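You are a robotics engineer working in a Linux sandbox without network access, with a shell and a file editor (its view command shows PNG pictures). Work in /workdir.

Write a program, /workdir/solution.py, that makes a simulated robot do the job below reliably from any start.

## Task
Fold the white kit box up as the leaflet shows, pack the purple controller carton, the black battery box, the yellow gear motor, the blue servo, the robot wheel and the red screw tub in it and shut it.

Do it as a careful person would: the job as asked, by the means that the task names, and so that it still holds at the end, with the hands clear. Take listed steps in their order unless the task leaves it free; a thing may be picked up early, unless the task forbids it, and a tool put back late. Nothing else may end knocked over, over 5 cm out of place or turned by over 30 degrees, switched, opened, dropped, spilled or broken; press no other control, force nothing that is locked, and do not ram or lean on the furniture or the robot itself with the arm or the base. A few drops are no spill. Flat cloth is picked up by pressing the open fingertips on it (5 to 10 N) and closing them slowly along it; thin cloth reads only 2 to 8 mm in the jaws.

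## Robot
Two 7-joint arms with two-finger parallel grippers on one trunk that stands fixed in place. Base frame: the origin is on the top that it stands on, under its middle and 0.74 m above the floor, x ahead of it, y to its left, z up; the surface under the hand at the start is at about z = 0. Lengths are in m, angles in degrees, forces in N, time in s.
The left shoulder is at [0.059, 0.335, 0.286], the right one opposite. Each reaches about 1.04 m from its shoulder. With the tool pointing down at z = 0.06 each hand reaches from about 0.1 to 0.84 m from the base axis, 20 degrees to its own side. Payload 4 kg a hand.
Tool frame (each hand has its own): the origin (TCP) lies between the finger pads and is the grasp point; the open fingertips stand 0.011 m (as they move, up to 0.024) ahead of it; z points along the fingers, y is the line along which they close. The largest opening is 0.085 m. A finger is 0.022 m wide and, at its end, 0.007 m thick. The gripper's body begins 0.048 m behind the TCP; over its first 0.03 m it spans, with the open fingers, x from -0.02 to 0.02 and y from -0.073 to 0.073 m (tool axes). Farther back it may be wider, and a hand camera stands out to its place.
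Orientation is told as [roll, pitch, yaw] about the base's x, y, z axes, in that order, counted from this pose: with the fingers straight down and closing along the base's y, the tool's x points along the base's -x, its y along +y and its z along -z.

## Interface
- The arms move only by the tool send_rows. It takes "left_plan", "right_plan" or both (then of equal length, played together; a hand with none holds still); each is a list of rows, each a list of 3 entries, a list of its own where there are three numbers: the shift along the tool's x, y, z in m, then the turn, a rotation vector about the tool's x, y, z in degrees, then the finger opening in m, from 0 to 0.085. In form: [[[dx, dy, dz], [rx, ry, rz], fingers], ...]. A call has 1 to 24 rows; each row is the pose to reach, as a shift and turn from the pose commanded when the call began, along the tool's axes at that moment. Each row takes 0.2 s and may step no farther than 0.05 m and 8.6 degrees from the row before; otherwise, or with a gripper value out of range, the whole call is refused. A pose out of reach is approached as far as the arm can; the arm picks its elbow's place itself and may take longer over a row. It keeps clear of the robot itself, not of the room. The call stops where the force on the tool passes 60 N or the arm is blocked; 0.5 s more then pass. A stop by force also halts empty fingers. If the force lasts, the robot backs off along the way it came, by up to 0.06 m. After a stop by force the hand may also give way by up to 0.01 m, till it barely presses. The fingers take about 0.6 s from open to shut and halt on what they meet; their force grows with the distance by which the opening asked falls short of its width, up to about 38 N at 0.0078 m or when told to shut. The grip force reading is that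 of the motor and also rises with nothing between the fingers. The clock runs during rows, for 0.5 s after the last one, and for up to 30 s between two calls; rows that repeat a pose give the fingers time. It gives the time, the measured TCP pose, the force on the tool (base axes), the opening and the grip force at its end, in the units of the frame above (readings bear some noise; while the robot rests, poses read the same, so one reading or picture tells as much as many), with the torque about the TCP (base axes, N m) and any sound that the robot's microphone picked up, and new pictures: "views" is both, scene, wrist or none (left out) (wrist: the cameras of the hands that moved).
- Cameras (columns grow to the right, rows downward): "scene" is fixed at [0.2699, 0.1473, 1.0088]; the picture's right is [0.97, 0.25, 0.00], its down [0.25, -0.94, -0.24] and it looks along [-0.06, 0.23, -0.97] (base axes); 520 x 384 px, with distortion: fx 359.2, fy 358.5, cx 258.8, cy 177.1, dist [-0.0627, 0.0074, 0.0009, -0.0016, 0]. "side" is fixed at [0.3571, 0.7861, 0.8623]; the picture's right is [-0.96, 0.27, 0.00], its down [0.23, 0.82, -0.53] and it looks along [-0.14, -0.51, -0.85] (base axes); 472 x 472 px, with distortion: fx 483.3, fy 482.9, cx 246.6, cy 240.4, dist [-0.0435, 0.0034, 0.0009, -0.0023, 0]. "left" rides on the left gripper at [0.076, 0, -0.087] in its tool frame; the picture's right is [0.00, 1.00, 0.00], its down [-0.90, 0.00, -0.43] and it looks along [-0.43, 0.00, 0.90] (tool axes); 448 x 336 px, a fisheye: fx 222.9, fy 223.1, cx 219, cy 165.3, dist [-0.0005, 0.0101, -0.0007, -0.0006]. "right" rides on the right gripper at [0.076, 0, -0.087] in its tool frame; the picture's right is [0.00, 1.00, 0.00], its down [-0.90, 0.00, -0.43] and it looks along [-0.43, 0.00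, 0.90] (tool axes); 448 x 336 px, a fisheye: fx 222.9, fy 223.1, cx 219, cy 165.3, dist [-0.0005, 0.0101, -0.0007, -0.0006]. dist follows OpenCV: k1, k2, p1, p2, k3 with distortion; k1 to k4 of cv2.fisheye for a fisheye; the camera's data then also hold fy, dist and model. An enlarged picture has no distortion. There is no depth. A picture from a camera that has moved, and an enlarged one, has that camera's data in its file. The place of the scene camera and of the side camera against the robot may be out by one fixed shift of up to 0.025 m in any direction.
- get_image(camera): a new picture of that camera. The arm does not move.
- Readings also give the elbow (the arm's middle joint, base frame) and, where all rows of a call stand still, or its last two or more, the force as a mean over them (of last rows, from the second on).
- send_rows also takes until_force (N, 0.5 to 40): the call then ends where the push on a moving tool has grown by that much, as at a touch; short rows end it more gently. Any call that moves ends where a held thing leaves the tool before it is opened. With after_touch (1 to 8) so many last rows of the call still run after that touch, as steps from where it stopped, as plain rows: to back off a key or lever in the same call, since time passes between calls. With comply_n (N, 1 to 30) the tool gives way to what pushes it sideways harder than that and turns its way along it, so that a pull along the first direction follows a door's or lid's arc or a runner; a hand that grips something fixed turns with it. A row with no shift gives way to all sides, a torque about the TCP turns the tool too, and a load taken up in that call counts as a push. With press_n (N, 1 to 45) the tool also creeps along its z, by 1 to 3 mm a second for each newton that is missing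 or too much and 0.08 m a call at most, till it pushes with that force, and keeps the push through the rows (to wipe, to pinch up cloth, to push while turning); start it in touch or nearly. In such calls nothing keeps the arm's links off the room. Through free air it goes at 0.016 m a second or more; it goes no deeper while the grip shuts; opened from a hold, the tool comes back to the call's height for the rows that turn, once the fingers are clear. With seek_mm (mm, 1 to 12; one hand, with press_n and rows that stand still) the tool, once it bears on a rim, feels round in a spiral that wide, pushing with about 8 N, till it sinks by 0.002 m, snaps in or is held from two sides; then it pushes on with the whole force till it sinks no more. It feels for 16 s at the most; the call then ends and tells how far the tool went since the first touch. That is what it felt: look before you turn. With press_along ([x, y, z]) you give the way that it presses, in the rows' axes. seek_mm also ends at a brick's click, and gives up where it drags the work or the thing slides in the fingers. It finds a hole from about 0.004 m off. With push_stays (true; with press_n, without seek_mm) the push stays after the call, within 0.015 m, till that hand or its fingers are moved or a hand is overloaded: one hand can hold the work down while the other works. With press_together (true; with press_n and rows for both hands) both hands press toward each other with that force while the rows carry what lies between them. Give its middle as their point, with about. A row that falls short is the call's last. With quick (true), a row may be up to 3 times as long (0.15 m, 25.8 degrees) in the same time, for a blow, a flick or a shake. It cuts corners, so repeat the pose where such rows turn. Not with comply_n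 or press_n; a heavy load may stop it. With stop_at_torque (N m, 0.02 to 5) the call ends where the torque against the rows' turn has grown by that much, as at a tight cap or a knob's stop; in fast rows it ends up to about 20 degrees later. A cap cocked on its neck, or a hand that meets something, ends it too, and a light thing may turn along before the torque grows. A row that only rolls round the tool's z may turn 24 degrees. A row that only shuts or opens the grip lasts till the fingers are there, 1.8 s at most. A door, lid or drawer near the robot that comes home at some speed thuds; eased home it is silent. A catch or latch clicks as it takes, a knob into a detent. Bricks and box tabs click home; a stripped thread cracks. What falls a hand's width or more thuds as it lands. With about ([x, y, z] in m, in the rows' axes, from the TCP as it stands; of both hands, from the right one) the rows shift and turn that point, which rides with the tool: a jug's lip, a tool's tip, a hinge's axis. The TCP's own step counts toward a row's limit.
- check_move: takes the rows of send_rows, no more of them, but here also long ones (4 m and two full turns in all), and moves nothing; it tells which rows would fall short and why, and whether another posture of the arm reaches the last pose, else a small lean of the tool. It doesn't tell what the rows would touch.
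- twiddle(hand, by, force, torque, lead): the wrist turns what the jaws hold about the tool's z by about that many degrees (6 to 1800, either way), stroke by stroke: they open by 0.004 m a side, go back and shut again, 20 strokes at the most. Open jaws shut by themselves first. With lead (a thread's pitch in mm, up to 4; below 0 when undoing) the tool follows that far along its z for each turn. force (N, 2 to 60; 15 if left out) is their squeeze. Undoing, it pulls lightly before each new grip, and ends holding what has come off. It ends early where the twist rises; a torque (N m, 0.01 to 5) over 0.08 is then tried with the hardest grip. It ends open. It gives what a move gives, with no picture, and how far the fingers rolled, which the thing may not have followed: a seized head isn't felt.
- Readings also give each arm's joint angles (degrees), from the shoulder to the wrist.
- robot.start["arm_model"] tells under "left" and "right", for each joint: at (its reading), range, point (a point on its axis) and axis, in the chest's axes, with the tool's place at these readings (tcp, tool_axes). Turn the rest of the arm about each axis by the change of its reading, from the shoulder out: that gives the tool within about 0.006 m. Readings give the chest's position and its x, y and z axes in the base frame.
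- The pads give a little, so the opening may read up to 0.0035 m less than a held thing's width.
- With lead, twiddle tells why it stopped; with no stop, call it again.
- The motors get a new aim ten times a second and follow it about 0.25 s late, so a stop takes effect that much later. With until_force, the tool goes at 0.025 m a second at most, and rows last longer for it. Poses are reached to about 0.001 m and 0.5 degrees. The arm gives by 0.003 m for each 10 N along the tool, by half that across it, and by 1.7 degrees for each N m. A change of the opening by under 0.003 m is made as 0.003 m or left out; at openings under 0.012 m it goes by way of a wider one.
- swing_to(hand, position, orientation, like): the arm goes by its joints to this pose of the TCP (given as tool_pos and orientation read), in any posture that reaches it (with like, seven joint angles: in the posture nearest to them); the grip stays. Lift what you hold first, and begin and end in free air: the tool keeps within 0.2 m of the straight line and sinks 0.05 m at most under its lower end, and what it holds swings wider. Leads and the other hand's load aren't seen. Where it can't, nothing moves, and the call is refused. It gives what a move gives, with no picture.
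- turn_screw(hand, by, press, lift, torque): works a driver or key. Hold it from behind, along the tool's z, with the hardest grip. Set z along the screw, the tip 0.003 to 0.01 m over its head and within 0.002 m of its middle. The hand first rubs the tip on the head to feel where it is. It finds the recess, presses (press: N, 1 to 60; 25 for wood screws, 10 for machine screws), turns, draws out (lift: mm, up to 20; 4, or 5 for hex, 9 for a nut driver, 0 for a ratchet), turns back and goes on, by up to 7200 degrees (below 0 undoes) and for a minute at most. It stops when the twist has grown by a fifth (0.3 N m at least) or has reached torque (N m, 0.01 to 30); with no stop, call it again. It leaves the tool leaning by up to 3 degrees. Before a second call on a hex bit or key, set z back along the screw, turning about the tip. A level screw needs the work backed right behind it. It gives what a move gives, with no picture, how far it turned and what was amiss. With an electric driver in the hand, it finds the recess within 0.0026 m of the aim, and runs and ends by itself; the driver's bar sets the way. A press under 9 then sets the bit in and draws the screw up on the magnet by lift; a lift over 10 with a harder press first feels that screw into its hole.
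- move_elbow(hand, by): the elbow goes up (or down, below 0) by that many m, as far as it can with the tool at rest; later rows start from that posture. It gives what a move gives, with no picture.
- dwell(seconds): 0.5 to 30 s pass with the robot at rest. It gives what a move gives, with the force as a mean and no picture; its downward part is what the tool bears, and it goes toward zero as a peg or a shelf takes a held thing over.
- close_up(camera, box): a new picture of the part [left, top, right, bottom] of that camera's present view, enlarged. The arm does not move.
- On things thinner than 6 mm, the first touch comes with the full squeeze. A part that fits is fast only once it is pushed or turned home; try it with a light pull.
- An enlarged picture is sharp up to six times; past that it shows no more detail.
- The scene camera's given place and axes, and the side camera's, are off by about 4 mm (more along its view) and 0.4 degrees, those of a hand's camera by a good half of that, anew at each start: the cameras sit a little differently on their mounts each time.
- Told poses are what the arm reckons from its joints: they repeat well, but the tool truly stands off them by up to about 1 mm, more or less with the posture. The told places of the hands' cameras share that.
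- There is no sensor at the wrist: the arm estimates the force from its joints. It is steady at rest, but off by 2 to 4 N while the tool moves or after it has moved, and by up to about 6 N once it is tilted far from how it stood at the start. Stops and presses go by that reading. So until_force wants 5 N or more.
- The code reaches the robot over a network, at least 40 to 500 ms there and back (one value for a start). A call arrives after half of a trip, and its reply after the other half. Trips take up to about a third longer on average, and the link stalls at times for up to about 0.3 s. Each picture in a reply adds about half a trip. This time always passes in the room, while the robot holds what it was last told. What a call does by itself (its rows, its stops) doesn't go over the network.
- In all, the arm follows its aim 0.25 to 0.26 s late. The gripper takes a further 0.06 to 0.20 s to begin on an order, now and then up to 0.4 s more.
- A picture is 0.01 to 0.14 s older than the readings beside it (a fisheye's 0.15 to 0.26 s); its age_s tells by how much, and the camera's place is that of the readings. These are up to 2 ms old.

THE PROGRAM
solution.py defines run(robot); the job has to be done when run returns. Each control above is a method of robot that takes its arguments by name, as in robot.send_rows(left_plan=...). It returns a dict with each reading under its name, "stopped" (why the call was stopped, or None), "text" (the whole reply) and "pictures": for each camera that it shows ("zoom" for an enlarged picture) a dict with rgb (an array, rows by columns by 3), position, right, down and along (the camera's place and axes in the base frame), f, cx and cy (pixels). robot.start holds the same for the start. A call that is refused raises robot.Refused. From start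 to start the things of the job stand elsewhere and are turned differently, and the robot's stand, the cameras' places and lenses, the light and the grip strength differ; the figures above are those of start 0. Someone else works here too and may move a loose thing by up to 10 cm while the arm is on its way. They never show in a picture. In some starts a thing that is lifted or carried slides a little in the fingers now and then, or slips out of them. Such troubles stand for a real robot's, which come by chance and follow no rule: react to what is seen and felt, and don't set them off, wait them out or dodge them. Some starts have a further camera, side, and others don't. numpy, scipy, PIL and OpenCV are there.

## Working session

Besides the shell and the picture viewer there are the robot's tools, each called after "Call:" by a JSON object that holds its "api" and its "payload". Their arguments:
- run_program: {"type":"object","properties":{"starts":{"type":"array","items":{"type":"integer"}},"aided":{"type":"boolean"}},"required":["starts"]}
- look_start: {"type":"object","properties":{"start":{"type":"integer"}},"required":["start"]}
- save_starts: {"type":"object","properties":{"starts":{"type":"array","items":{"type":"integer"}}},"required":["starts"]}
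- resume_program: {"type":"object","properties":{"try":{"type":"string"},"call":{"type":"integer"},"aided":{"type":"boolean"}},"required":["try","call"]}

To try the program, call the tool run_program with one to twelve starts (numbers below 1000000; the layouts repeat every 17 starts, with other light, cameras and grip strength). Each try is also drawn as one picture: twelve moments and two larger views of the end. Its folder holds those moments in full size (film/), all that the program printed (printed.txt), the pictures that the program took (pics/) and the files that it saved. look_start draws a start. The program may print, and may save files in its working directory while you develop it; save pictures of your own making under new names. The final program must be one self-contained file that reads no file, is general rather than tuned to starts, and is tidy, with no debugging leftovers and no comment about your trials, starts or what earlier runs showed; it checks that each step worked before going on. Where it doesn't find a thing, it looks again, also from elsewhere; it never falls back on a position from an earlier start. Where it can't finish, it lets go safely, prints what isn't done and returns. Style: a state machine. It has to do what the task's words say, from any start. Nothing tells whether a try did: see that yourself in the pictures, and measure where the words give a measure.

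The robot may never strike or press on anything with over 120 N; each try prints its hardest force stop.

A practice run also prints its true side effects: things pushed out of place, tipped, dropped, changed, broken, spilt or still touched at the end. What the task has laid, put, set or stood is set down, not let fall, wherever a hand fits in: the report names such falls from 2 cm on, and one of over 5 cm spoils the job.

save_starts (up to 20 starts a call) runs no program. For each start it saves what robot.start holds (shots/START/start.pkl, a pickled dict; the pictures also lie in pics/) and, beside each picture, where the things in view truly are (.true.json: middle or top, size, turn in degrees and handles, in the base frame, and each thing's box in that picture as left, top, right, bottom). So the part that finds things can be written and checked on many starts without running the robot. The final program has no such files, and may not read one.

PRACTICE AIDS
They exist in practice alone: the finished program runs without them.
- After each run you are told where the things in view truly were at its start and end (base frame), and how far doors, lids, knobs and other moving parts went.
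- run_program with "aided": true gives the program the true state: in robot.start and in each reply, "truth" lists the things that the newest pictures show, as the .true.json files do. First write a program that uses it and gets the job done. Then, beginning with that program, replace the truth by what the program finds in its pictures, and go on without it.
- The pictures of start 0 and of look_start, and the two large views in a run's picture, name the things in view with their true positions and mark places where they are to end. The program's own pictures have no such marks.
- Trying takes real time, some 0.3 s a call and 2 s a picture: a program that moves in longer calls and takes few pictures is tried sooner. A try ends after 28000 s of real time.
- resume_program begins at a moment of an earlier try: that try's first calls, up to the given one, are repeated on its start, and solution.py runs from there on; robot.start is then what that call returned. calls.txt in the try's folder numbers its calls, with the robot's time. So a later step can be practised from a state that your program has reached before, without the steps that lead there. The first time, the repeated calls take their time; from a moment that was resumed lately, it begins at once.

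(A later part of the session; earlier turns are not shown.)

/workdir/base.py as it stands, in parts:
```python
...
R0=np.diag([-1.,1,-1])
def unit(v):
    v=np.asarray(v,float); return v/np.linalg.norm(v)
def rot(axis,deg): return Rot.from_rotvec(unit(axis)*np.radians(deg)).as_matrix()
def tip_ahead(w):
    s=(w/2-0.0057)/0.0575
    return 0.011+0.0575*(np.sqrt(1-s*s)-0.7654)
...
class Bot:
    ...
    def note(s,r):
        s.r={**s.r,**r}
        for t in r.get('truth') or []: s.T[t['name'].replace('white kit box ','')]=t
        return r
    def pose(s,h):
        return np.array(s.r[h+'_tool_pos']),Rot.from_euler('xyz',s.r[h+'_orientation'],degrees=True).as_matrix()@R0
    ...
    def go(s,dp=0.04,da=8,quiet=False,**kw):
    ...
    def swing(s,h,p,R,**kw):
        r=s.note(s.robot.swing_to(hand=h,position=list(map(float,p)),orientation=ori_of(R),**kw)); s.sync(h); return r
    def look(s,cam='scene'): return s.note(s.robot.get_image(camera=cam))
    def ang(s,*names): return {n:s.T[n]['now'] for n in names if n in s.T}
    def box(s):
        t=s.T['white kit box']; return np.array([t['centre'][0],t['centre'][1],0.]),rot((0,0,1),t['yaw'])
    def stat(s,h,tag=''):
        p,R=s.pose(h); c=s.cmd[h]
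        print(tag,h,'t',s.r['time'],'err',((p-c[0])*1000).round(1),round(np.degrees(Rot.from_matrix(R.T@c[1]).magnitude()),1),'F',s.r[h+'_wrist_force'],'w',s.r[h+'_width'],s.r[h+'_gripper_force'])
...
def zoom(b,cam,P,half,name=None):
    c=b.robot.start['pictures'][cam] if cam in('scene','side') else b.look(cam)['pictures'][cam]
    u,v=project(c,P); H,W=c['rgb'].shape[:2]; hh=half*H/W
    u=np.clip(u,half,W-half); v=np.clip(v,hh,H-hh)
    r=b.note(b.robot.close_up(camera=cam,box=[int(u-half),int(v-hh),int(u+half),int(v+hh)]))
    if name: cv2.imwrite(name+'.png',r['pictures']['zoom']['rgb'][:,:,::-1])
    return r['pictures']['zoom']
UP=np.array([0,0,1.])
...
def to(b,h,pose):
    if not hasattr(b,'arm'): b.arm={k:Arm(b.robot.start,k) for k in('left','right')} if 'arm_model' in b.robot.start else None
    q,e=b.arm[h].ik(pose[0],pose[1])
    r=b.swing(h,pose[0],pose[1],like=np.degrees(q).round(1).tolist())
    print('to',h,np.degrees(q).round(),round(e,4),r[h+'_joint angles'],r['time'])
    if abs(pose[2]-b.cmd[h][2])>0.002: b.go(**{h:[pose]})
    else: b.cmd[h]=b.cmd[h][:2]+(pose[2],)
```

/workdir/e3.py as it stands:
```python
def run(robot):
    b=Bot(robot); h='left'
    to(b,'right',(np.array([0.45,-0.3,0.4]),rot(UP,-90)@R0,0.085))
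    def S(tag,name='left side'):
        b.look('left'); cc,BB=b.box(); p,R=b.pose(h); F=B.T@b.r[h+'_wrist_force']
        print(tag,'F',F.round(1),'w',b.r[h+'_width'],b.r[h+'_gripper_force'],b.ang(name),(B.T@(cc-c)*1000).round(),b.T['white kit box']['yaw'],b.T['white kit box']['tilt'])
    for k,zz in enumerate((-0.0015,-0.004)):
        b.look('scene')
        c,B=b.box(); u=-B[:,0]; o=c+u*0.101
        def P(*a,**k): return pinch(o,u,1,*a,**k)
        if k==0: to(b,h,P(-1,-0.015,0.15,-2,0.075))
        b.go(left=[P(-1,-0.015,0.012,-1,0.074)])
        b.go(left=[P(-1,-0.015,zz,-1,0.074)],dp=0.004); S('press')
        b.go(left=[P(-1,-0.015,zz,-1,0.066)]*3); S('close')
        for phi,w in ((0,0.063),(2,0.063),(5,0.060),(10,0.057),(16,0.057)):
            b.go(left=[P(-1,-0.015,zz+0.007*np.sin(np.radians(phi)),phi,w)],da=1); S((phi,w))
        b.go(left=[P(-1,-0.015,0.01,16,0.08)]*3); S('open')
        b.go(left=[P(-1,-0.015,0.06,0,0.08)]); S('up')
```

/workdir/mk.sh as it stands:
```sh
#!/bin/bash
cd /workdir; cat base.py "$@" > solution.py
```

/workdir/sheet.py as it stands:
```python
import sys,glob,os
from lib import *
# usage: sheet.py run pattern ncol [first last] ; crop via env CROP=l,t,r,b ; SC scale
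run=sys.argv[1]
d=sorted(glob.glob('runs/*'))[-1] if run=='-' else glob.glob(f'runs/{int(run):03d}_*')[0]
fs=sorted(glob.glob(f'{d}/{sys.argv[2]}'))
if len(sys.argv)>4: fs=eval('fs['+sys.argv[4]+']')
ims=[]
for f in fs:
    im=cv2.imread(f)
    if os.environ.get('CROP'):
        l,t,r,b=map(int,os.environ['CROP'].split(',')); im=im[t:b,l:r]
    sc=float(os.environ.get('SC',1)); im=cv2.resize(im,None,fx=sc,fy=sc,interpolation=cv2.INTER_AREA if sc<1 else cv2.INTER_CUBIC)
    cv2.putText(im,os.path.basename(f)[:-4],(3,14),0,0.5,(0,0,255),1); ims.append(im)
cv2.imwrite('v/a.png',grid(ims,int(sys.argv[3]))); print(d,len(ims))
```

Call:
{"api": "run_program", "payload": {"starts": [1], "aided": true}}

```text
start 1: the program ran to its end; ended at 37 s after 43 calls; force stops 0; side effects: none; picture: runs/008_start1/film.png
truly, at the start (base frame, m): white kit box middle [0.31, 0.35, 0.001], turned 127.0 degrees; purple controller carton middle [0.608, 0.663, 0.013], turned -115.0 degrees; white kit box inside top [0.31, 0.349, 0.002], turned 127.0 degrees; black battery box middle [0.569, 0.584, 0.013], turned -118.0 degrees; yellow gear motor middle [0.539, 0.697, 0.014], turned -114.0 degrees; blue servo middle [0.502, 0.617, 0.012], turned -117.0 degrees; robot wheel middle [0.471, 0.73, 0.013], turned -113.0 degrees; red screw tub middle [0.432, 0.651, 0.014], turned -116.0 degrees; box leaflet middle [0.548, 0.109, 0.133], turned -137.0 degrees; white kit box left back ear middle [0.308, 0.188, 0.001], turned to 0.0 degrees (shut 90.0, open 0.0); white kit box left lid wing middle [0.222, 0.133, 0.001], turned to 0.0 degrees (shut 90.0, open 0.0); white kit box left side middle [0.388, 0.249, 0.001], turned to 0.0 degrees (shut 90.0, open 0.0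); white kit box right front ear middle [0.314, 0.513, 0.001], turned to -0.0 degrees (shut 90.0, open 0.0); white kit box back wall middle [0.23, 0.289, 0.001], turned to -0.0 degrees (shut 90.0, open 0.0); white kit box left front ear middle [0.468, 0.311, 0.001], turned to -0.0 degrees (shut 90.0, open 0.0); white kit box right side middle [0.233, 0.451, 0.001], turned to 0.0 degrees (shut 90.0, open 0.0)
truly, at the end (base frame, m): white kit box middle [0.311, 0.348, 0.001], turned 127.0 degrees; purple controller carton middle [0.608, 0.663, 0.013], turned -115.0 degrees; white kit box inside top [0.31, 0.347, 0.002], turned 127.0 degrees; black battery box middle [0.569, 0.584, 0.013], turned -118.0 degrees; yellow gear motor middle [0.539, 0.697, 0.014], turned -114.0 degrees; blue servo middle [0.502, 0.617, 0.012], turned -117.0 degrees; robot wheel middle [0.471, 0.73, 0.013], turned -113.0 degrees; red screw tub middle [0.432, 0.651, 0.014], turned -116.0 degrees; white kit box left side middle [0.389, 0.247, 0.001], turned to 0.1 degrees (shut 90.0, open 0.0); white kit box left back ear middle [0.309, 0.186, 0.001], turned to 0.2 degrees (shut 90.0, open 0.0); white kit box left front ear middle [0.469, 0.308, 0.001], turned to 0.1 degrees (shut 90.0, open 0.0); white kit box back wall middle [0.231, 0.286, 0.001], turned to 0.0 degrees (shut 90.0, open 0.0); white kit box front wall middle [0.392, 0.409, 0.001], turned to -0.0 degrees (shut 90.0, open 0.0); white kit box wall top middle [0.415, 0.427, 0.001], turned to -0.0 degrees (shut 90.0, open 0.0); box leaflet middle [0.548, 0.109, 0.133], turned -137.0 degrees; white kit box inner wall middle [0.437, 0.444, 0.001], turned to -0.0 degrees (shut 90.0, open 0.0)
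truly, parts that move: white kit box left back ear turns from 90 (shut) to 0 (open) degrees: 0 at the start, 0 to 0.2 on the way, 0.2 at the end; white kit box left lid wing turns from 90 (shut) to 0 (open) degrees: 0 at the start, 0 to 0.1 on the way, 0.1 at the end; white kit box left side turns from 90 (shut) to 0 (open) degrees: 0 at the start, 0 to 0.1 on the way, 0.1 at the end; white kit box right front ear turns from 90 (shut) to 0 (open) degrees: -0 at the start, -0 to -0 on the way, -0 at the end; white kit box back wall turns from 90 (shut) to 0 (open) degrees: -0 at the start, -0 to -0 on the way, 0 at the end; white kit box left front ear turns from 90 (shut) to 0 (open) degrees: -0 at the start, -0 to 0.1 on the way, 0.1 at the end; white kit box right side turns from 90 (shut) to 0 (open) degrees: 0 at the start, 0 to 0 on the way, 0 at the end; white kit box front wall turns from 90 (shut) to 0 (open) degrees: -0 at the start, -0 to -0 on the way, -0 at the end
to right [ 4. 11. -0. 78.  0. 92. 86.] 0.0 [29.4, 18.7, 0.3, 73.2, -0.8, 88.3, 107.6] 2.1
to left [ 15.  16.  -0. 118.   2.  48. -53.] 0.0 [14.4, 16.0, -0.5, 117.8, 2.2, 47.9, -53.4] 6.1
press F [ 0.7 -0.8  3.8] w 0.0755 1.6 {'left side': 0.0} [0. 0. 0.] 127.0 0
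close F [ 0.4 -0.8  6.4] w 0.0665 1.7 {'left side': -0.0} [-1. -1.  0.] 127.0 0
(0, 0.063) F [-1.  -1.2  5.5] w 0.062 1.9 {'left side': 0.0} [0. 0. 0.] 127.0 0
STOP stopped in row 2 (left hand): the held thing left the tool; the commanded pose is now the measured one
(2, 0.063) F [-1.6  0.3  2.3] w 0.0615 0.0 {'left side': 0.0} [0. 0. 0.] 127.0 0
(5, 0.06) F [-0.6 -0.9  3.6] w 0.062 0.9 {'left side': 0.0} [ 1. -1.  0.] 127.0 0
(10, 0.057) F [0.5 0.6 3.2] w 0.0568 0.6 {'left side': 0.0} [0. 0. 0.] 128.0 0
(16, 0.057) F [-0.5  0.6  1.8] w 0.0568 0.5 {'left side': 0.0} [0. 0. 0.] 128.0 0
open F [-0.7 -0.5 -1.5] w 0.08 0.0 {'left side': 0.0} [0. 0. 0.] 127.0 0
up F [ 0.2  0.1 -1.1] w 0.08 0.2 {'left side': 0.0} [0. 0. 0.] 127.0 0
press F [ 0.7  0.7 12.5] w 0.0752 4.8 {'left side': 0.0} [0. 0. 0.] 127.0 0
close F [-1.1  1.3 13.2] w 0.0668 7.3 {'left side': -0.0} [-1. -0.  0.] 127.0 0
(0, 0.063) F [-2.6  1.2 14.3] w 0.0628 5.8 {'left side': -0.0} [-1.  1.  0.] 127.0 0
(2, 0.063) F [ 0.9  0.2 10.4] w 0.0625 4.4 {'left side': 0.0} [-1.  1.  0.] 127.0 0
STOP stopped in row 3 (left hand): the held thing left the tool; the commanded pose is now the measured one
(5, 0.06) F [0.4 0.1 2.3] w 0.0615 0.1 {'left side': 0.0} [-1.  1.  0.] 128.0 0
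(10, 0.057) F [ 1.  -0.8  3.9] w 0.058 2.3 {'left side': 0.1} [-1. -0.  0.] 127.0 0
(16, 0.057) F [ 0.9 -0.4  3.5] w 0.0575 0.5 {'left side': 0.1} [-1. -0.  0.] 127.0 0
open F [-0.2  0.  -2.1] w 0.0808 0.0 {'left side': 0.1} [-2.  0.  0.] 127.0 0
up F [-0.5 -0.7 -0.1] w 0.0808 0.0 {'left side': 0.1} [-2.  0.  0.] 127.0 0
```

```bash
cd /workdir; CROP=110,160,340,270 SC=2 python3 sheet.py - 'pics/*left.png' 3 10:16
```

```text
runs/008_start1 6
```

View /workdir/v/a.png

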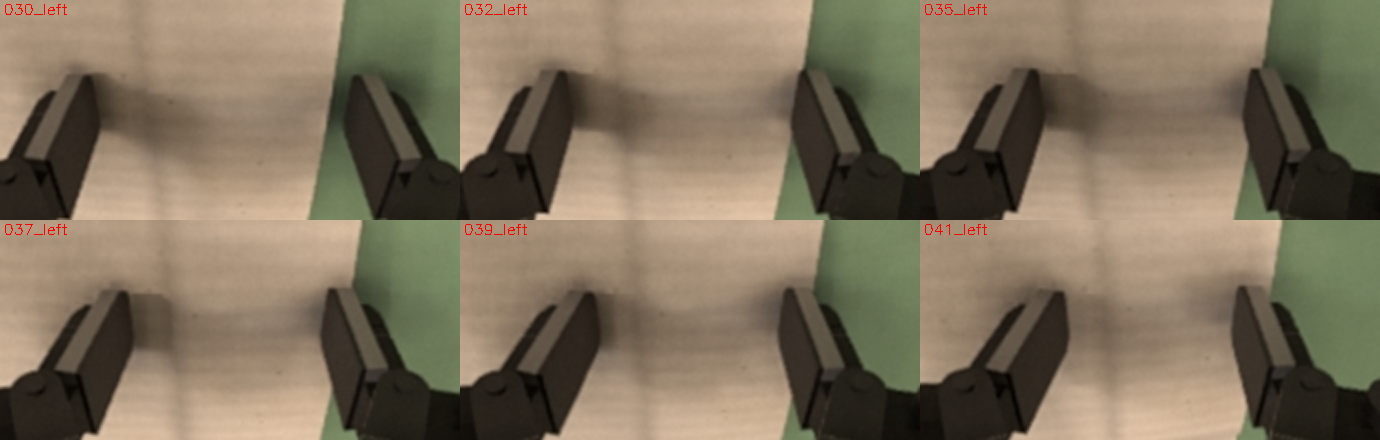

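```bash
cd /workdir; cat >> base.py <<'E'
def tool(tip,z,x,w):
    z=unit(z); x=unit(x-z*(x@z)); R=np.stack([x,np.cross(z,x),z],1)
    return tip-z*tip_ahead(w),R,w
E
cat > e4.py <<'E'
def run(robot):
    b=Bot(robot); h='right'; c,B=b.box(); u=-B[:,0]; o=c+u*0.101
    to(b,'right',(np.array([0.45,-0.05,0.4]),rot(UP,-90)@R0,0.0))
    zl=B@[-0.25,0.25,-1]; hp=c+B@[0.03,-0.03,0]
    to(b,'left',tool(hp+UP*0.1,zl,B@[1,-1,0],0))
    b.go(left=[tool(hp+UP*0.01,zl,B@[1,-1,0],0)]); b.go(left=[tool(hp-UP*0.001,zl,B@[1,-1,0],0)],dp=0.004); b.stat('left')
    def S(tag,name='left side'):
        b.look('right'); cc,BB=b.box(); p,R=b.pose(h); F=B.T@b.r[h+'_wrist_force']; t=B.T@(p+R[:,2]*0.024-o)*1000
        print(tag,'tip',t.round(1),'F',F.round(1),b.ang(name),(B.T@(cc-c)*1000).round())
    for k,(x,half,tilt) in enumerate(((u,0.011,0),(u,0.011,3),(-B[:,1],0.007,0),(-B[:,1],0.007,-4))):
        z=-UP+u*np.tan(np.radians(tilt))
        def P(uu,zz): return tool(o+u*(uu+half)+UP*(zz+half*abs(np.sin(np.radians(tilt)))),z,x,0)
        if k==0: to(b,h,P(0.06,0.15))
        b.go(right=[P(0.06,0.05)]);b.go(right=[P(0.06,0.006)]); b.go(right=[P(0.06,-0.001)],dp=0.003); S('down')
        for uu in(0.054,0.0525,0.051): b.go(right=[P(uu,-0.0005)]); S(uu)
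        for th in(3,8,20,35):
            a=np.radians(th); b.go(right=[P(0.051*np.cos(a),0.051*np.sin(a)-0.0005)],dp=0.002); S(th)
        b.go(right=[P(0.07,0.03)]); S('off')
        if b.T['left side']['now']>5: break
E
./mk.sh e4.py
```

```text
(no output)
```

Call:
{"api": "run_program", "payload": {"starts": [1], "aided": true}}

```text
start 1: the program ran to its end; ended at 81 s after 87 calls; force stops 0; side effects: kit box is still touched; picture: runs/009_start1/film.png
truly, at the start (base frame, m): white kit box middle [0.31, 0.35, 0.001], turned 127.0 degrees; purple controller carton middle [0.608, 0.663, 0.013], turned -115.0 degrees; white kit box inside top [0.31, 0.349, 0.002], turned 127.0 degrees; black battery box middle [0.569, 0.584, 0.013], turned -118.0 degrees; yellow gear motor middle [0.539, 0.697, 0.014], turned -114.0 degrees; blue servo middle [0.502, 0.617, 0.012], turned -117.0 degrees; robot wheel middle [0.471, 0.73, 0.013], turned -113.0 degrees; red screw tub middle [0.432, 0.651, 0.014], turned -116.0 degrees; box leaflet middle [0.548, 0.109, 0.133], turned -137.0 degrees; white kit box left back ear middle [0.308, 0.188, 0.001], turned to 0.0 degrees (shut 90.0, open 0.0); white kit box left lid wing middle [0.222, 0.133, 0.001], turned to 0.0 degrees (shut 90.0, open 0.0); white kit box left side middle [0.388, 0.249, 0.001], turned to 0.0 degrees (shut 90.0, open 0.0); white kit box right front ear middle [0.314, 0.513, 0.001], turned to -0.0 degrees (shut 90.0, open 0.0); white kit box back wall middle [0.23, 0.289, 0.001], turned to -0.0 degrees (shut 90.0, open 0.0); white kit box left front ear middle [0.468, 0.311, 0.001], turned to -0.0 degrees (shut 90.0, open 0.0); white kit box right side middle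 [0.233, 0.451, 0.001], turned to 0.0 degrees (shut 90.0, open 0.0)
truly, at the end (base frame, m): white kit box middle [0.311, 0.35, 0.001], turned 127.0 degrees; purple controller carton middle [0.608, 0.663, 0.013], turned -115.0 degrees; white kit box inside top [0.31, 0.35, 0.002], turned 127.0 degrees; black battery box middle [0.569, 0.584, 0.013], turned -118.0 degrees; yellow gear motor middle [0.539, 0.697, 0.014], turned -114.0 degrees; blue servo middle [0.502, 0.617, 0.012], turned -117.0 degrees; robot wheel middle [0.471, 0.73, 0.013], turned -113.0 degrees; red screw tub middle [0.432, 0.651, 0.014], turned -116.0 degrees; white kit box left side middle [0.388, 0.249, 0.001], turned to 0.0 degrees (shut 90.0, open 0.0); white kit box front wall middle [0.391, 0.412, 0.001], turned to 0.0 degrees (shut 90.0, open 0.0); white kit box right side middle [0.233, 0.452, 0.001], turned to 0.0 degrees (shut 90.0, open 0.0); white kit box wall top middle [0.414, 0.429, 0.001], turned to -0.0 degrees (shut 90.0, open 0.0); white kit box right front ear middle [0.314, 0.513, 0.001], turned to 0.0 degrees (shut 90.0, open 0.0); white kit box left back ear middle [0.308, 0.188, 0.001], turned to 0.0 degrees (shut 90.0, open 0.0); white kit box left front ear middle [0.468, 0.311, 0.001], turned to 0.0 degrees (shut 90.0, open 0.0); white kit box inner wall middle [0.437, 0.446, 0.001], turned to -0.0 degrees (shut 90.0, open 0.0)
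truly, parts that move: white kit box left back ear turns from 90 (shut) to 0 (open) degrees: 0 at the start, 0 to 0 on the way, 0 at the end; white kit box left lid wing turns from 90 (shut) to 0 (open) degrees: 0 at the start, 0 to 0 on the way, 0 at the end; white kit box left side turns from 90 (shut) to 0 (open) degrees: 0 at the start, 0 to 6.8 on the way, 0 at the end; white kit box right front ear turns from 90 (shut) to 0 (open) degrees: -0 at the start, -0 to -0 on the way, 0 at the end; white kit box back wall turns from 90 (shut) to 0 (open) degrees: -0 at the start, -0 to -0 on the way, 0 at the end; white kit box left front ear turns from 90 (shut) to 0 (open) degrees: -0 at the start, -0 to -0 on the way, 0 at the end; white kit box right side turns from 90 (shut) to 0 (open) degrees: 0 at the start, 0 to 0 on the way, 0 at the end; white kit box front wall turns from 90 (shut) to 0 (open) degrees: -0 at the start, -0 to -0 on the way, 0 at the end
0.]
3 tip [-64.2   0.1   1.8] F [-1.5 -1.2 -1.9] {'left side': 2.2} [0. 0. 0.]
8 tip [-63.9   0.2   6.3] F [-0.5  0.5 -3.2] {'left side': 6.8} [0. 0. 0.]
20 tip [-58.7  -0.1  17.3] F [ 0.9  0.1 -2. ] {'left side': 0.0} [0. 0. 0.]
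35 tip [-52.6  -0.1  29.7] F [-0.3  0.4 -2.9] {'left side': 0.0} [0. 0. 0.]
off tip [-82.1   0.5  30.3] F [ 0.9  0.1 -0.7] {'left side': 0.0} [0. 0. 0.]
down tip [-70.8   0.1   0.7] F [-0.  -0.4  3.8] {'left side': 0.0} [0. 0. 0.]
0.054 tip [-65.3   0.6   0.7] F [0.3 0.3 1.5] {'left side': 0.0} [0. 0. 0.]
0.0525 tip [-64.4   0.2   0.5] F [-1.3 -0.6  0. ] {'left side': 0.0} [0. 0. 0.]
0.051 tip [-64.3   0.3   0.5] F [-3.4  0.2  0.4] {'left side': 0.0} [0. 0. 0.]
3 tip [-64.3   0.2   2.2] F [-2.9 -1.3 -0.2] {'left side': 1.9} [0. 0. 0.]
8 tip [-63.7   0.2   5.9] F [-4.2 -0.4 -1.6] {'left side': 5.9} [0. 0. 0.]
20 tip [-59.7   0.8  17. ] F [ 1.1 -0.3  1. ] {'left side': 0.0} [0. 0. 0.]
35 tip [-52.4  -0.1  30.2] F [ 0.4 -0.5  0.1] {'left side': 0.0} [0. 0. 0.]
off tip [-81.4   0.5  30.4] F [ 0.9  0.6 -0.6] {'left side': 0.0} [0. 0. 0.]
down tip [-67.3  -0.1   0. ] F [1.  0.5 2.5] {'left side': 0.0} [0. 0. 0.]
0.054 tip [-60.8   0.5   0. ] F [-0.1  0.1  0.4] {'left side': 0.0} [0. 0. 0.]
0.0525 tip [-59.9  -0.    0.1] F [-0.8  0.7  0.4] {'left side': 0.0} [0. 0. 0.]
0.051 tip [-58.3  -0.4   1. ] F [-1.3  0.4  1. ] {'left side': -0.0} [0. 0. 0.]
3 tip [-57.9   0.3   2.4] F [-0.6 -0.  -1.1] {'left side': 0.0} [0. 0. 0.]
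8 tip [-57.6  -0.7   7.1] F [-0.2  1.1 -1. ] {'left side': 0.0} [-1. -1.  0.]
20 tip [-54.7   0.6  16.7] F [ 0.1 -0.1 -2.1] {'left side': 0.0} [-1. -1.  0.]
35 tip [-48.6   0.4  28.5] F [ 0.4  0.6 -1.2] {'left side': 0.0} [-1. -1.  0.]
off tip [-77.4   0.   30.5] F [ 0.4 -0.4 -0.3] {'left side': 0.0} [-1. -1.  0.]
down tip [-67.3   0.2   0.2] F [0.7 0.3 2.9] {'left side': 0.0} [-1. -1.  0.]
0.054 tip [-60.7   0.7   0.1] F [-0.6 -0.   0.4] {'left side': 0.0} [-1. -1.  0.]
0.0525 tip [-59.3   0.2   0.3] F [-0.1 -0.6  0.9] {'left side': 0.0} [-1. -1.  0.]
0.051 tip [-58.4   0.    0.7] F [-0.5  0.1  0.1] {'left side': -0.0} [-1. -1.  0.]
3 tip [-58.    0.6   2.5] F [-0.3 -0.4 -0.6] {'left side': 0.0} [-1. -1.  0.]
8 tip [-57.7   0.    7.6] F [ 0.4 -0.3 -0.2] {'left side': 0.0} [-1. -1.  0.]
20 tip [-54.3   0.1  17.4] F [-0.5 -0.3 -1.6] {'left side': 0.0} [-1. -1.  0.]
35 tip [-48.4  -0.   29.7] F [ 0.5 -0.4 -1.3] {'left side': 0.0} [-1. -1.  0.]
off tip [-77.2   0.6  30.8] F [ 0.7 -1.  -0.3] {'left side': 0.0} [-1. -1.  0.]
```

```bash
cd /workdir; cat > e4.py <<'E'
def run(robot):
    b=Bot(robot); h='right'; c,B=b.box(); u=-B[:,0]; o=c+u*0.101
    to(b,'right',(np.array([0.45,-0.05,0.4]),rot(UP,-90)@R0,0.0))
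    zl=B@[-0.25,0.35,-1]; hp=c+B@[0.05,-0.04,0]
    to(b,'left',tool(hp+UP*0.1,zl,B@[1,-1,0],0))
    b.go(left=[tool(hp+UP*0.01,zl,B@[1,-1,0],0)]); b.go(left=[tool(hp-UP*0.004,zl,B@[1,-1,0],0)],dp=0.004); b.stat('left')
    def S(tag,name='left side'):
        b.look('right'); cc,BB=b.box(); p,R=b.pose(h); F=B.T@b.r[h+'_wrist_force']; t=B.T@(p+R[:,2]*0.024-o)*1000
        print(tag,'tip',t.round(1),'F',F.round(1),b.ang(name),(B.T@(cc-c)*1000).round())
    def P(uu,zz): return tool(o+u*(uu+0.011)+UP*zz,-UP,u,0)
    def A(th,r): a=np.radians(th); return P(r*np.cos(a),r*np.sin(a))
    to(b,h,P(0.06,0.15))
    b.go(right=[P(0.06,0.006)]); b.go(right=[P(0.06,-0.001)],dp=0.003); S('down')
    b.go(right=[P(0.049,-0.0005)],dp=0.003); S('in')
    for th in(4,8,12,16,20,25,30,40,50): b.go(right=[A(th,0.049)],dp=0.002); S(th)
    if b.T['left side']['now']<5: return
    b.go(right=[P(0.07,0.045)]); S('off')
    for th in(60,75,90,105,120,135):
        b.go(right=[P(0.07,0.045)]);b.go(right=[P(0.07,0.004)])
        a=np.radians(th)
        if th<=90: b.go(right=[P(0.03,0.004),P(0.053*np.cos(a),0.015)],dp=0.005)
        else: b.go(right=[P(0.03,0.004),P(0.0,0.03),A(th,0.04)],dp=0.005)
        S(th)
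        b.go(right=[P(0.05,0.03)],dp=0.01); S('off'); b.note(robot.dwell(seconds=5)); S('later')
E
./mk.sh e4.py
```

```text
(no output)
```

Call:
{"api": "run_program", "payload": {"starts": [1], "aided": true}}

```text
start 1: the program ran to its end; ended at 121 s after 80 calls; force stops 0; side effects: kit box is still touched; picture: runs/010_start1/film.png
truly, at the start (base frame, m): white kit box middle [0.31, 0.35, 0.001], turned 127.0 degrees; purple controller carton middle [0.608, 0.663, 0.013], turned -115.0 degrees; white kit box inside top [0.31, 0.349, 0.002], turned 127.0 degrees; black battery box middle [0.569, 0.584, 0.013], turned -118.0 degrees; yellow gear motor middle [0.539, 0.697, 0.014], turned -114.0 degrees; blue servo middle [0.502, 0.617, 0.012], turned -117.0 degrees; robot wheel middle [0.471, 0.73, 0.013], turned -113.0 degrees; red screw tub middle [0.432, 0.651, 0.014], turned -116.0 degrees; box leaflet middle [0.548, 0.109, 0.133], turned -137.0 degrees; white kit box left back ear middle [0.308, 0.188, 0.001], turned to 0.0 degrees (shut 90.0, open 0.0); white kit box left lid wing middle [0.222, 0.133, 0.001], turned to 0.0 degrees (shut 90.0, open 0.0); white kit box left side middle [0.388, 0.249, 0.001], turned to 0.0 degrees (shut 90.0, open 0.0); white kit box right front ear middle [0.314, 0.513, 0.001], turned to -0.0 degrees (shut 90.0, open 0.0); white kit box back wall middle [0.23, 0.289, 0.001], turned to -0.0 degrees (shut 90.0, open 0.0); white kit box left front ear middle [0.468, 0.311, 0.001], turned to -0.0 degrees (shut 90.0, open 0.0); white kit box right side middle [0.233, 0.451, 0.001], turned to 0.0 degrees (shut 90.0, open 0.0)
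truly, at the end (base frame, m): white kit box middle [0.31, 0.352, 0.001], turned 127.0 degrees; purple controller carton middle [0.608, 0.663, 0.013], turned -115.0 degrees; white kit box inside top [0.31, 0.351, 0.002], turned 127.0 degrees; black battery box middle [0.569, 0.584, 0.013], turned -118.0 degrees; yellow gear motor middle [0.539, 0.697, 0.014], turned -114.0 degrees; blue servo middle [0.502, 0.617, 0.012], turned -117.0 degrees; robot wheel middle [0.471, 0.73, 0.013], turned -113.0 degrees; red screw tub middle [0.432, 0.651, 0.014], turned -116.0 degrees; white kit box left side middle [0.377, 0.264, 0.026], turned to 68.4 degrees (shut 90.0, open 0.0); white kit box front wall middle [0.391, 0.413, 0.001], turned to 0.0 degrees (shut 90.0, open 0.0); white kit box right side middle [0.233, 0.454, 0.001], turned to 0.1 degrees (shut 90.0, open 0.0); white kit box right front ear middle [0.315, 0.515, 0.001], turned to 0.0 degrees (shut 90.0, open 0.0); white kit box wall top middle [0.414, 0.431, 0.001], turned to -0.0 degrees (shut 90.0, open 0.0); white kit box left back ear middle [0.297, 0.203, 0.025], turned to -0.0 degrees (shut 90.0, open 0.0); white kit box left front ear middle [0.458, 0.325, 0.025], turned to -0.0 degrees (shut 90.0, open 0.0); white kit box inner wall middle [0.437, 0.448, 0.001], turned to -0.0 degrees (shut 90.0, open 0.0)
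truly, parts that move: white kit box left back ear turns from 90 (shut) to 0 (open) degrees: 0 at the start, 0 to 0 on the way, -0 at the end; white kit box left lid wing turns from 90 (shut) to 0 (open) degrees: 0 at the start, 0 to 0 on the way, 0 at the end; white kit box left side turns from 90 (shut) to 0 (open) degrees: 0 at the start, 0 to 135.9 on the way, 68.4 at the end; white kit box right front ear turns from 90 (shut) to 0 (open) degrees: -0 at the start, -0 to -0 on the way, 0 at the end; white kit box back wall turns from 90 (shut) to 0 (open) degrees: -0 at the start, -0 to -0 on the way, 0 at the end; white kit box left front ear turns from 90 (shut) to 0 (open) degrees: -0 at the start, -0 to -0 on the way, -0 at the end; white kit box right side turns from 90 (shut) to 0 (open) degrees: 0 at the start, 0 to 0.1 on the way, 0.1 at the end; white kit box front wall turns from 90 (shut) to 0 (open) degrees: -0 at the start, -0 to -0 on the way, 0 at the end
w 0.0 26.6
to right [  57.   53.    0.   46.   -0.   80. -110.] 0.0 [57.0, 53.3, 0.8, 46.4, -0.7, 80.3, -109.2] 22.6
down tip [-70.3  -0.4  -0.3] F [0.5 0.9 3. ] {'left side': -0.0} [-1. -1.  0.]
in tip [-64.1  -0.4   0.1] F [-6.4  1.5  2.7] {'left side': -0.0} [-1. -1.  0.]
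4 tip [-64.2  -0.4   1. ] F [-5.4  0.1 -1.6] {'left side': 1.2} [-1. -1.  0.]
8 tip [-63.9  -0.2   4.8] F [-4.6 -0.6 -1.6] {'left side': 5.1} [0. 0. 0.]
12 tip [-63.3  -0.2   8.3] F [-3.9 -2.3 -2. ] {'left side': 9.0} [0. 0. 0.]
16 tip [-62.7  -0.   11.2] F [-3.5 -0.8 -2.1] {'left side': 12.3} [0. 0. 0.]
20 tip [-62.    0.2  13.7] F [-6.  2. -2.] {'left side': 15.0} [0. 0. 0.]
25 tip [-60.5   0.2  18.7] F [-5.7  1.3 -1.8] {'left side': 20.4} [0. 0. 0.]
30 tip [-59.   -0.   22.3] F [-7.1  1.2 -1.9] {'left side': 25.0} [0. 0. 0.]
40 tip [-54.3  -0.1  30.5] F [-6.2  0.9  0.7] {'left side': 35.2} [ 1. -1.  0.]
50 tip [-48.1   0.1  37.8] F [-8.4  1.7  2.9] {'left side': 45.7} [ 1. -1.  0.]
off tip [-79.3  -0.2  45.1] F [ 1.3  0.4 -0.6] {'left side': 18.0} [ 1. -1.  0.]
60 tip [-39.8  -0.5  14.6] F [-3.1  0.3  2. ] {'left side': 54.8} [ 2. -2.  0.]
off tip [-60.1  -0.   30.1] F [1.3 0.5 0.5] {'left side': 24.5} [ 2. -2.  0.]
later tip [-60.3  -0.   30.2] F [1.4 0.5 0. ] {'left side': 24.5} [ 2. -2.  0.]
75 tip [-24.3  -0.3  14.3] F [-2.1 -1.2 -2.9] {'left side': 73.7} [ 2. -2.  0.]
off tip [-60.3   0.1  30.8] F [ 2.8 -0.6 -0.6] {'left side': 34.6} [ 2. -2.  0.]
later tip [-60.3   0.   30.4] F [ 2.8 -0.7 -0.7] {'left side': 34.6} [ 2. -2.  0.]
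90 tip [-10.9  -0.5  15.2] F [-1.9 -0.6  1.2] {'left side': 88.7} [ 2. -2.  0.]
off tip [-60.2   0.3  30.3] F [ 2.3  0.8 -1.4] {'left side': 42.9} [ 2. -2.  0.]
later tip [-60.5  -0.1  30.5] F [ 1.3  0.1 -1.1] {'left side': 42.9} [ 2. -2.  0.]
105 tip [-0.  -0.3 39.2] F [-1.7  0.4 -1.4] {'left side': 104.7} [ 2. -2.  0.]
off tip [-60.4  -0.1  30.2] F [ 2.5  0.6 -0.7] {'left side': 51.4} [ 2. -2.  0.]
later tip [-60.3  -0.1  29.9] F [ 2.4  0.6 -0.7] {'left side': 51.4} [ 2. -2.  0.]
120 tip [ 9.6 -0.3 34.5] F [-2.  -1.1 -0.6] {'left side': 120.8} [ 2. -1.  0.]
off tip [-60.9  -0.2  30.3] F [3.1 0.3 0.3] {'left side': 60.2} [ 2. -1.  0.]
later tip [-60.7  -0.2  29.9] F [3.1 0.2 0.2] {'left side': 60.2} [ 2. -1.  0.]
135 tip [17.8  0.1 28.4] F [-1.5  1.2  1. ] {'left side': 135.9} [ 2. -1.  0.]
off tip [-60.2  -0.3  30. ] F [ 2.1 -0.3 -0.7] {'left side': 68.4} [ 2. -1.  0.]
later tip [-60.1  -0.4  29.8] F [ 2.1 -0.5 -0.7] {'left side': 68.4} [ 2. -1.  0.]
```

```bash
cd /workdir
cat > e5.py <<'E'
def run(robot):
    b=Bot(robot); h='right'; c,B=b.box()
    def S(tag):
        b.look('scene'); cc,BB=b.box(); F=B.T@b.r[h+'_wrist_force']; p,R=b.pose(h)
        print(tag,'F',F.round(1),(B.T@(p-c)*1000).round(),(B.T@(cc-c)*1000).round(),b.T['white kit box']['yaw'])
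    def P(x,y,z): return tool(c+B@[x,y,z],np.array([-0.2,0.1,-1]),np.array([1.,0,0]),0.06)
    to(b,h,P(-0.02,-0.05,0.33))
    b.go(right=[P(-0.02,-0.05,0.02)]); b.go(right=[P(-0.02,-0.05,0.002)],dp=0.004); S('down')
    b.go(right=[P(-0.02,-0.08,0.002)],dp=0.005); S('fwd')
    b.go(right=[P(0.02,-0.08,0.002)],dp=0.005); S('right')
    b.go(right=[P(0.06,-0.08,0.002)],dp=0.005); S('right')
    b.go(right=[P(0.06,-0.08,0.1)]); S('up')
    print(b.r['text'])
E
./mk.sh e5.py
```

```text
(no output)
```

Call:
{"api": "run_program", "payload": {"starts": [12], "aided": true}}

```text
start 12: the program ran to its end; ended at 30 s after 13 calls; force stops 0; side effects: none; picture: runs/011_start12/film.png
truly, at the start (base frame, m): white kit box middle [0.108, 0.122, 0.001], turned 124.0 degrees; purple controller carton middle [0.405, 0.376, 0.013], turned -133.0 degrees; white kit box inside top [0.107, 0.121, 0.002], turned 124.0 degrees; black battery box middle [0.344, 0.313, 0.013], turned -136.0 degrees; yellow gear motor middle [0.35, 0.429, 0.014], turned -132.0 degrees; blue servo middle [0.291, 0.364, 0.012], turned -135.0 degrees; robot wheel middle [0.295, 0.482, 0.013], turned -131.0 degrees; red screw tub middle [0.234, 0.418, 0.014], turned -134.0 degrees; goods tray middle [0.32, 0.397, 0.005], turned -134.0 degrees; box leaflet middle [0.257, -0.102, 0.133], turned -146.0 degrees; white kit box left front ear middle [0.264, 0.073, 0.001], turned to -0.0 degrees (shut 90.0, open 0.0); white kit box left side middle [0.18, 0.016, 0.001], turned to 0.0 degrees (shut 90.0, open 0.0); white kit box inner wall middle [0.24, 0.211, 0.001], turned to -0.0 degrees (shut 90.0, open 0.0); white kit box wall top middle [0.216, 0.195, 0.001], turned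 to -0.0 degrees (shut 90.0, open 0.0); white kit box front wall middle [0.192, 0.179, 0.001], turned to -0.0 degrees (shut 90.0, open 0.0); white kit box right front ear middle [0.121, 0.284, 0.001], turned to -0.0 degrees (shut 90.0, open 0.0)
truly, at the end (base frame, m): white kit box middle [0.092, 0.169, 0.001], turned 129.0 degrees; purple controller carton middle [0.405, 0.376, 0.013], turned -133.0 degrees; white kit box inside top [0.092, 0.168, 0.002], turned 129.0 degrees; black battery box middle [0.344, 0.313, 0.013], turned -136.0 degrees; yellow gear motor middle [0.35, 0.429, 0.014], turned -132.0 degrees; blue servo middle [0.291, 0.364, 0.012], turned -135.0 degrees; robot wheel middle [0.295, 0.482, 0.013], turned -131.0 degrees; red screw tub middle [0.234, 0.418, 0.014], turned -134.0 degrees; white kit box front wall middle [0.172, 0.232, 0.001], turned to 0.0 degrees (shut 90.0, open 0.0); white kit box wall top middle [0.194, 0.25, 0.001], turned to 0.0 degrees (shut 90.0, open 0.0); white kit box inner wall middle [0.216, 0.268, 0.001], turned to 0.0 degrees (shut 90.0, open 0.0); white kit box right front ear middle [0.092, 0.332, 0.001], turned to 0.0 degrees (shut 90.0, open 0.0); white kit box left front ear middle [0.251, 0.133, 0.001], turned to 0.0 degrees (shut 90.0, open 0.0); white kit box right side middle [0.013, 0.269, 0.001], turned to 0.2 degrees (shut 90.0, open 0.0); white kit box left side middle [0.172, 0.069, 0.001], turned to 0.2 degrees (shut 90.0, open 0.0); white kit box back wall middle [0.013, 0.106, 0.001], turned to -0.0 degrees (shut 90.0, open 0.0)
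truly, parts that move: white kit box left front ear turns from 90 (shut) to 0 (open) degrees: -0 at the start, -0 to -0 on the way, 0 at the end; white kit box left side turns from 90 (shut) to 0 (open) degrees: 0 at the start, 0 to 0.2 on the way, 0.2 at the end; white kit box inner wall turns from 90 (shut) to 0 (open) degrees: -0 at the start, -0 to -0 on the way, 0 at the end; white kit box wall top turns from 90 (shut) to 0 (open) degrees: -0 at the start, -0 to -0 on the way, 0 at the end; white kit box front wall turns from 90 (shut) to 0 (open) degrees: -0 at the start, -0 to -0 on the way, 0 at the end; white kit box right front ear turns from 90 (shut) to 0 (open) degrees: -0 at the start, -0 to -0 on the way, 0 at the end; white kit box back wall turns from 90 (shut) to 0 (open) degrees: -0 at the start, -0 to -0 on the way, -0 at the end; white kit box right side turns from 90 (shut) to 0 (open) degrees: 0 at the start, 0 to 0.2 on the way, 0.2 at the end
to right [ 69.  21.  -0.  75. -13.  84. -67.] 0.0 [69.6, 20.5, 1.0, 74.9, -13.0, 83.4, -66.5] 10.9
down F [-2.6  2.4  9.8] [-24. -51.  24.] [0. 0. 0.] 124.0
fwd F [-0.   5.3  6.3] [-23. -80.  24.] [ -1. -18.   0.] 125.0
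right F [-4.9 -1.2  6.4] [ 14. -83.  25.] [ 21. -17.   0.] 126.0
right F [-5.7 -0.7  8.2] [ 54. -84.  24.] [ 47. -14.   0.] 129.0
up F [-0.3  1.  -2. ] [ 55. -81. 118.] [ 48. -13.   0.] 129.0
taken
```

```bash
cd /workdir; for d in runs/007* runs/008* runs/009* runs/010* runs/011*; do echo $d $(stat -c %y $d/solution.py $d/pics/000_left.png $(ls $d/pics/*.png | tail -1) $d/printed.txt $d/film.png | cut -c12-19); done; stat -c '%n %y' e3.py e4.py; cat runs/011*/calls.txt; CROP=200,100,450,300 SC=2 python3 sheet.py - 'pics/*scene.png' 2 0::5
```

```text
runs/007_start1 06:08:23 00:00:00 00:00:00 06:09:00 00:00:00
runs/008_start1 06:10:28 00:00:00 00:00:00 06:11:16 00:00:00
runs/009_start1 06:13:08 00:00:00 00:00:00 06:15:21 00:00:00
runs/010_start1 06:17:17 00:00:00 00:00:00 06:21:10 00:00:00
runs/011_start12 06:27:47 00:00:00 00:00:00 06:28:27 00:00:00
e3.py 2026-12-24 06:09:53.610052961 +0000
e4.py 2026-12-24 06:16:33.260690633 +0000
1 10.9 s swing_to
2 12.7 s send_rows
3 15.2 s send_rows
4 17.1 s send_rows
5 17.6 s get_image
6 20.0 s send_rows
7 20.5 s get_image
8 23.4 s send_rows
9 23.9 s get_image
10 26.6 s send_rows
11 27.3 s get_image
12 29.1 s send_rows
13 29.5 s get_image
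runs/011_start12 2
```

View /workdir/v/a.png

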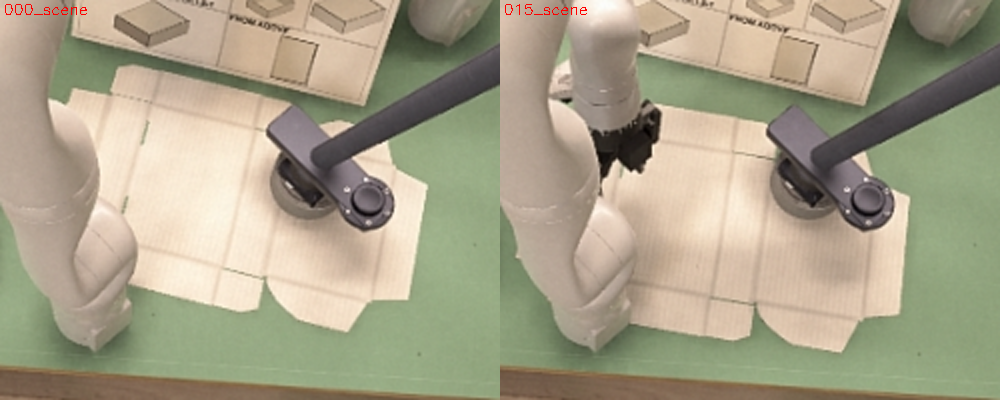

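```bash
cd /workdir; head -4 runs/010*/printed.txt; cat > e6.py <<'E'
def run(robot):
    b=Bot(robot)
    r=b.swing('right',np.array([0.45,-0.3,0.4]),rot(UP,-90)@R0,like=[4,11,0,78,0,92,86]); print(r['text'][:150], r['stopped'],[ (k,v) for k,v in r.items() if k not in robot.start and k!='pictures'],r['right_tool_pos'])
    to(b,'right',(np.array([0.33,0.12,0.36]),rot(UP,180)@R0,0.0))
    # left hand looks at the right hand and at the pole
    z=unit([0.2,-1,-0.35]); 
    to(b,'left',tool(np.array([0.30,0.40,0.42]),z,np.array([0,0,1.]),0.085))
    r=b.look('left'); r=b.look('side'); zoom(b,'side',np.array([0.33,0.12,0.45]),90); zoom(b,'side',np.array([0,0,0.06]),50); zoom(b,'scene',np.array([0.,0.,0.06]),50)
    print(b.pose('right'))
E
./mk.sh e6.py
```

```text
to right [36. 24. -0. 60.  0. 97. 54.] 0.0 [36.4, 23.4, 1.8, 59.7, -0.9, 96.8, 55.2] 4.5
to left [-36.  25.  -0. 120. -17.  55. -35.] 0.0 [-37.9, 25.5, -2.4, 120.1, -15.8, 54.3, -35.8] 9.7
 left t 13.6 err [-0.1  0.5  9.3] 0.4 F [-2.3, -1.3, 24.9] w 0.0 26.6
to right [  57.   53.    0.   46.   -0.   80. -110.] 0.0 [57.0, 53.3, 0.8, 46.4, -0.7, 80.3, -109.2] 22.6
```

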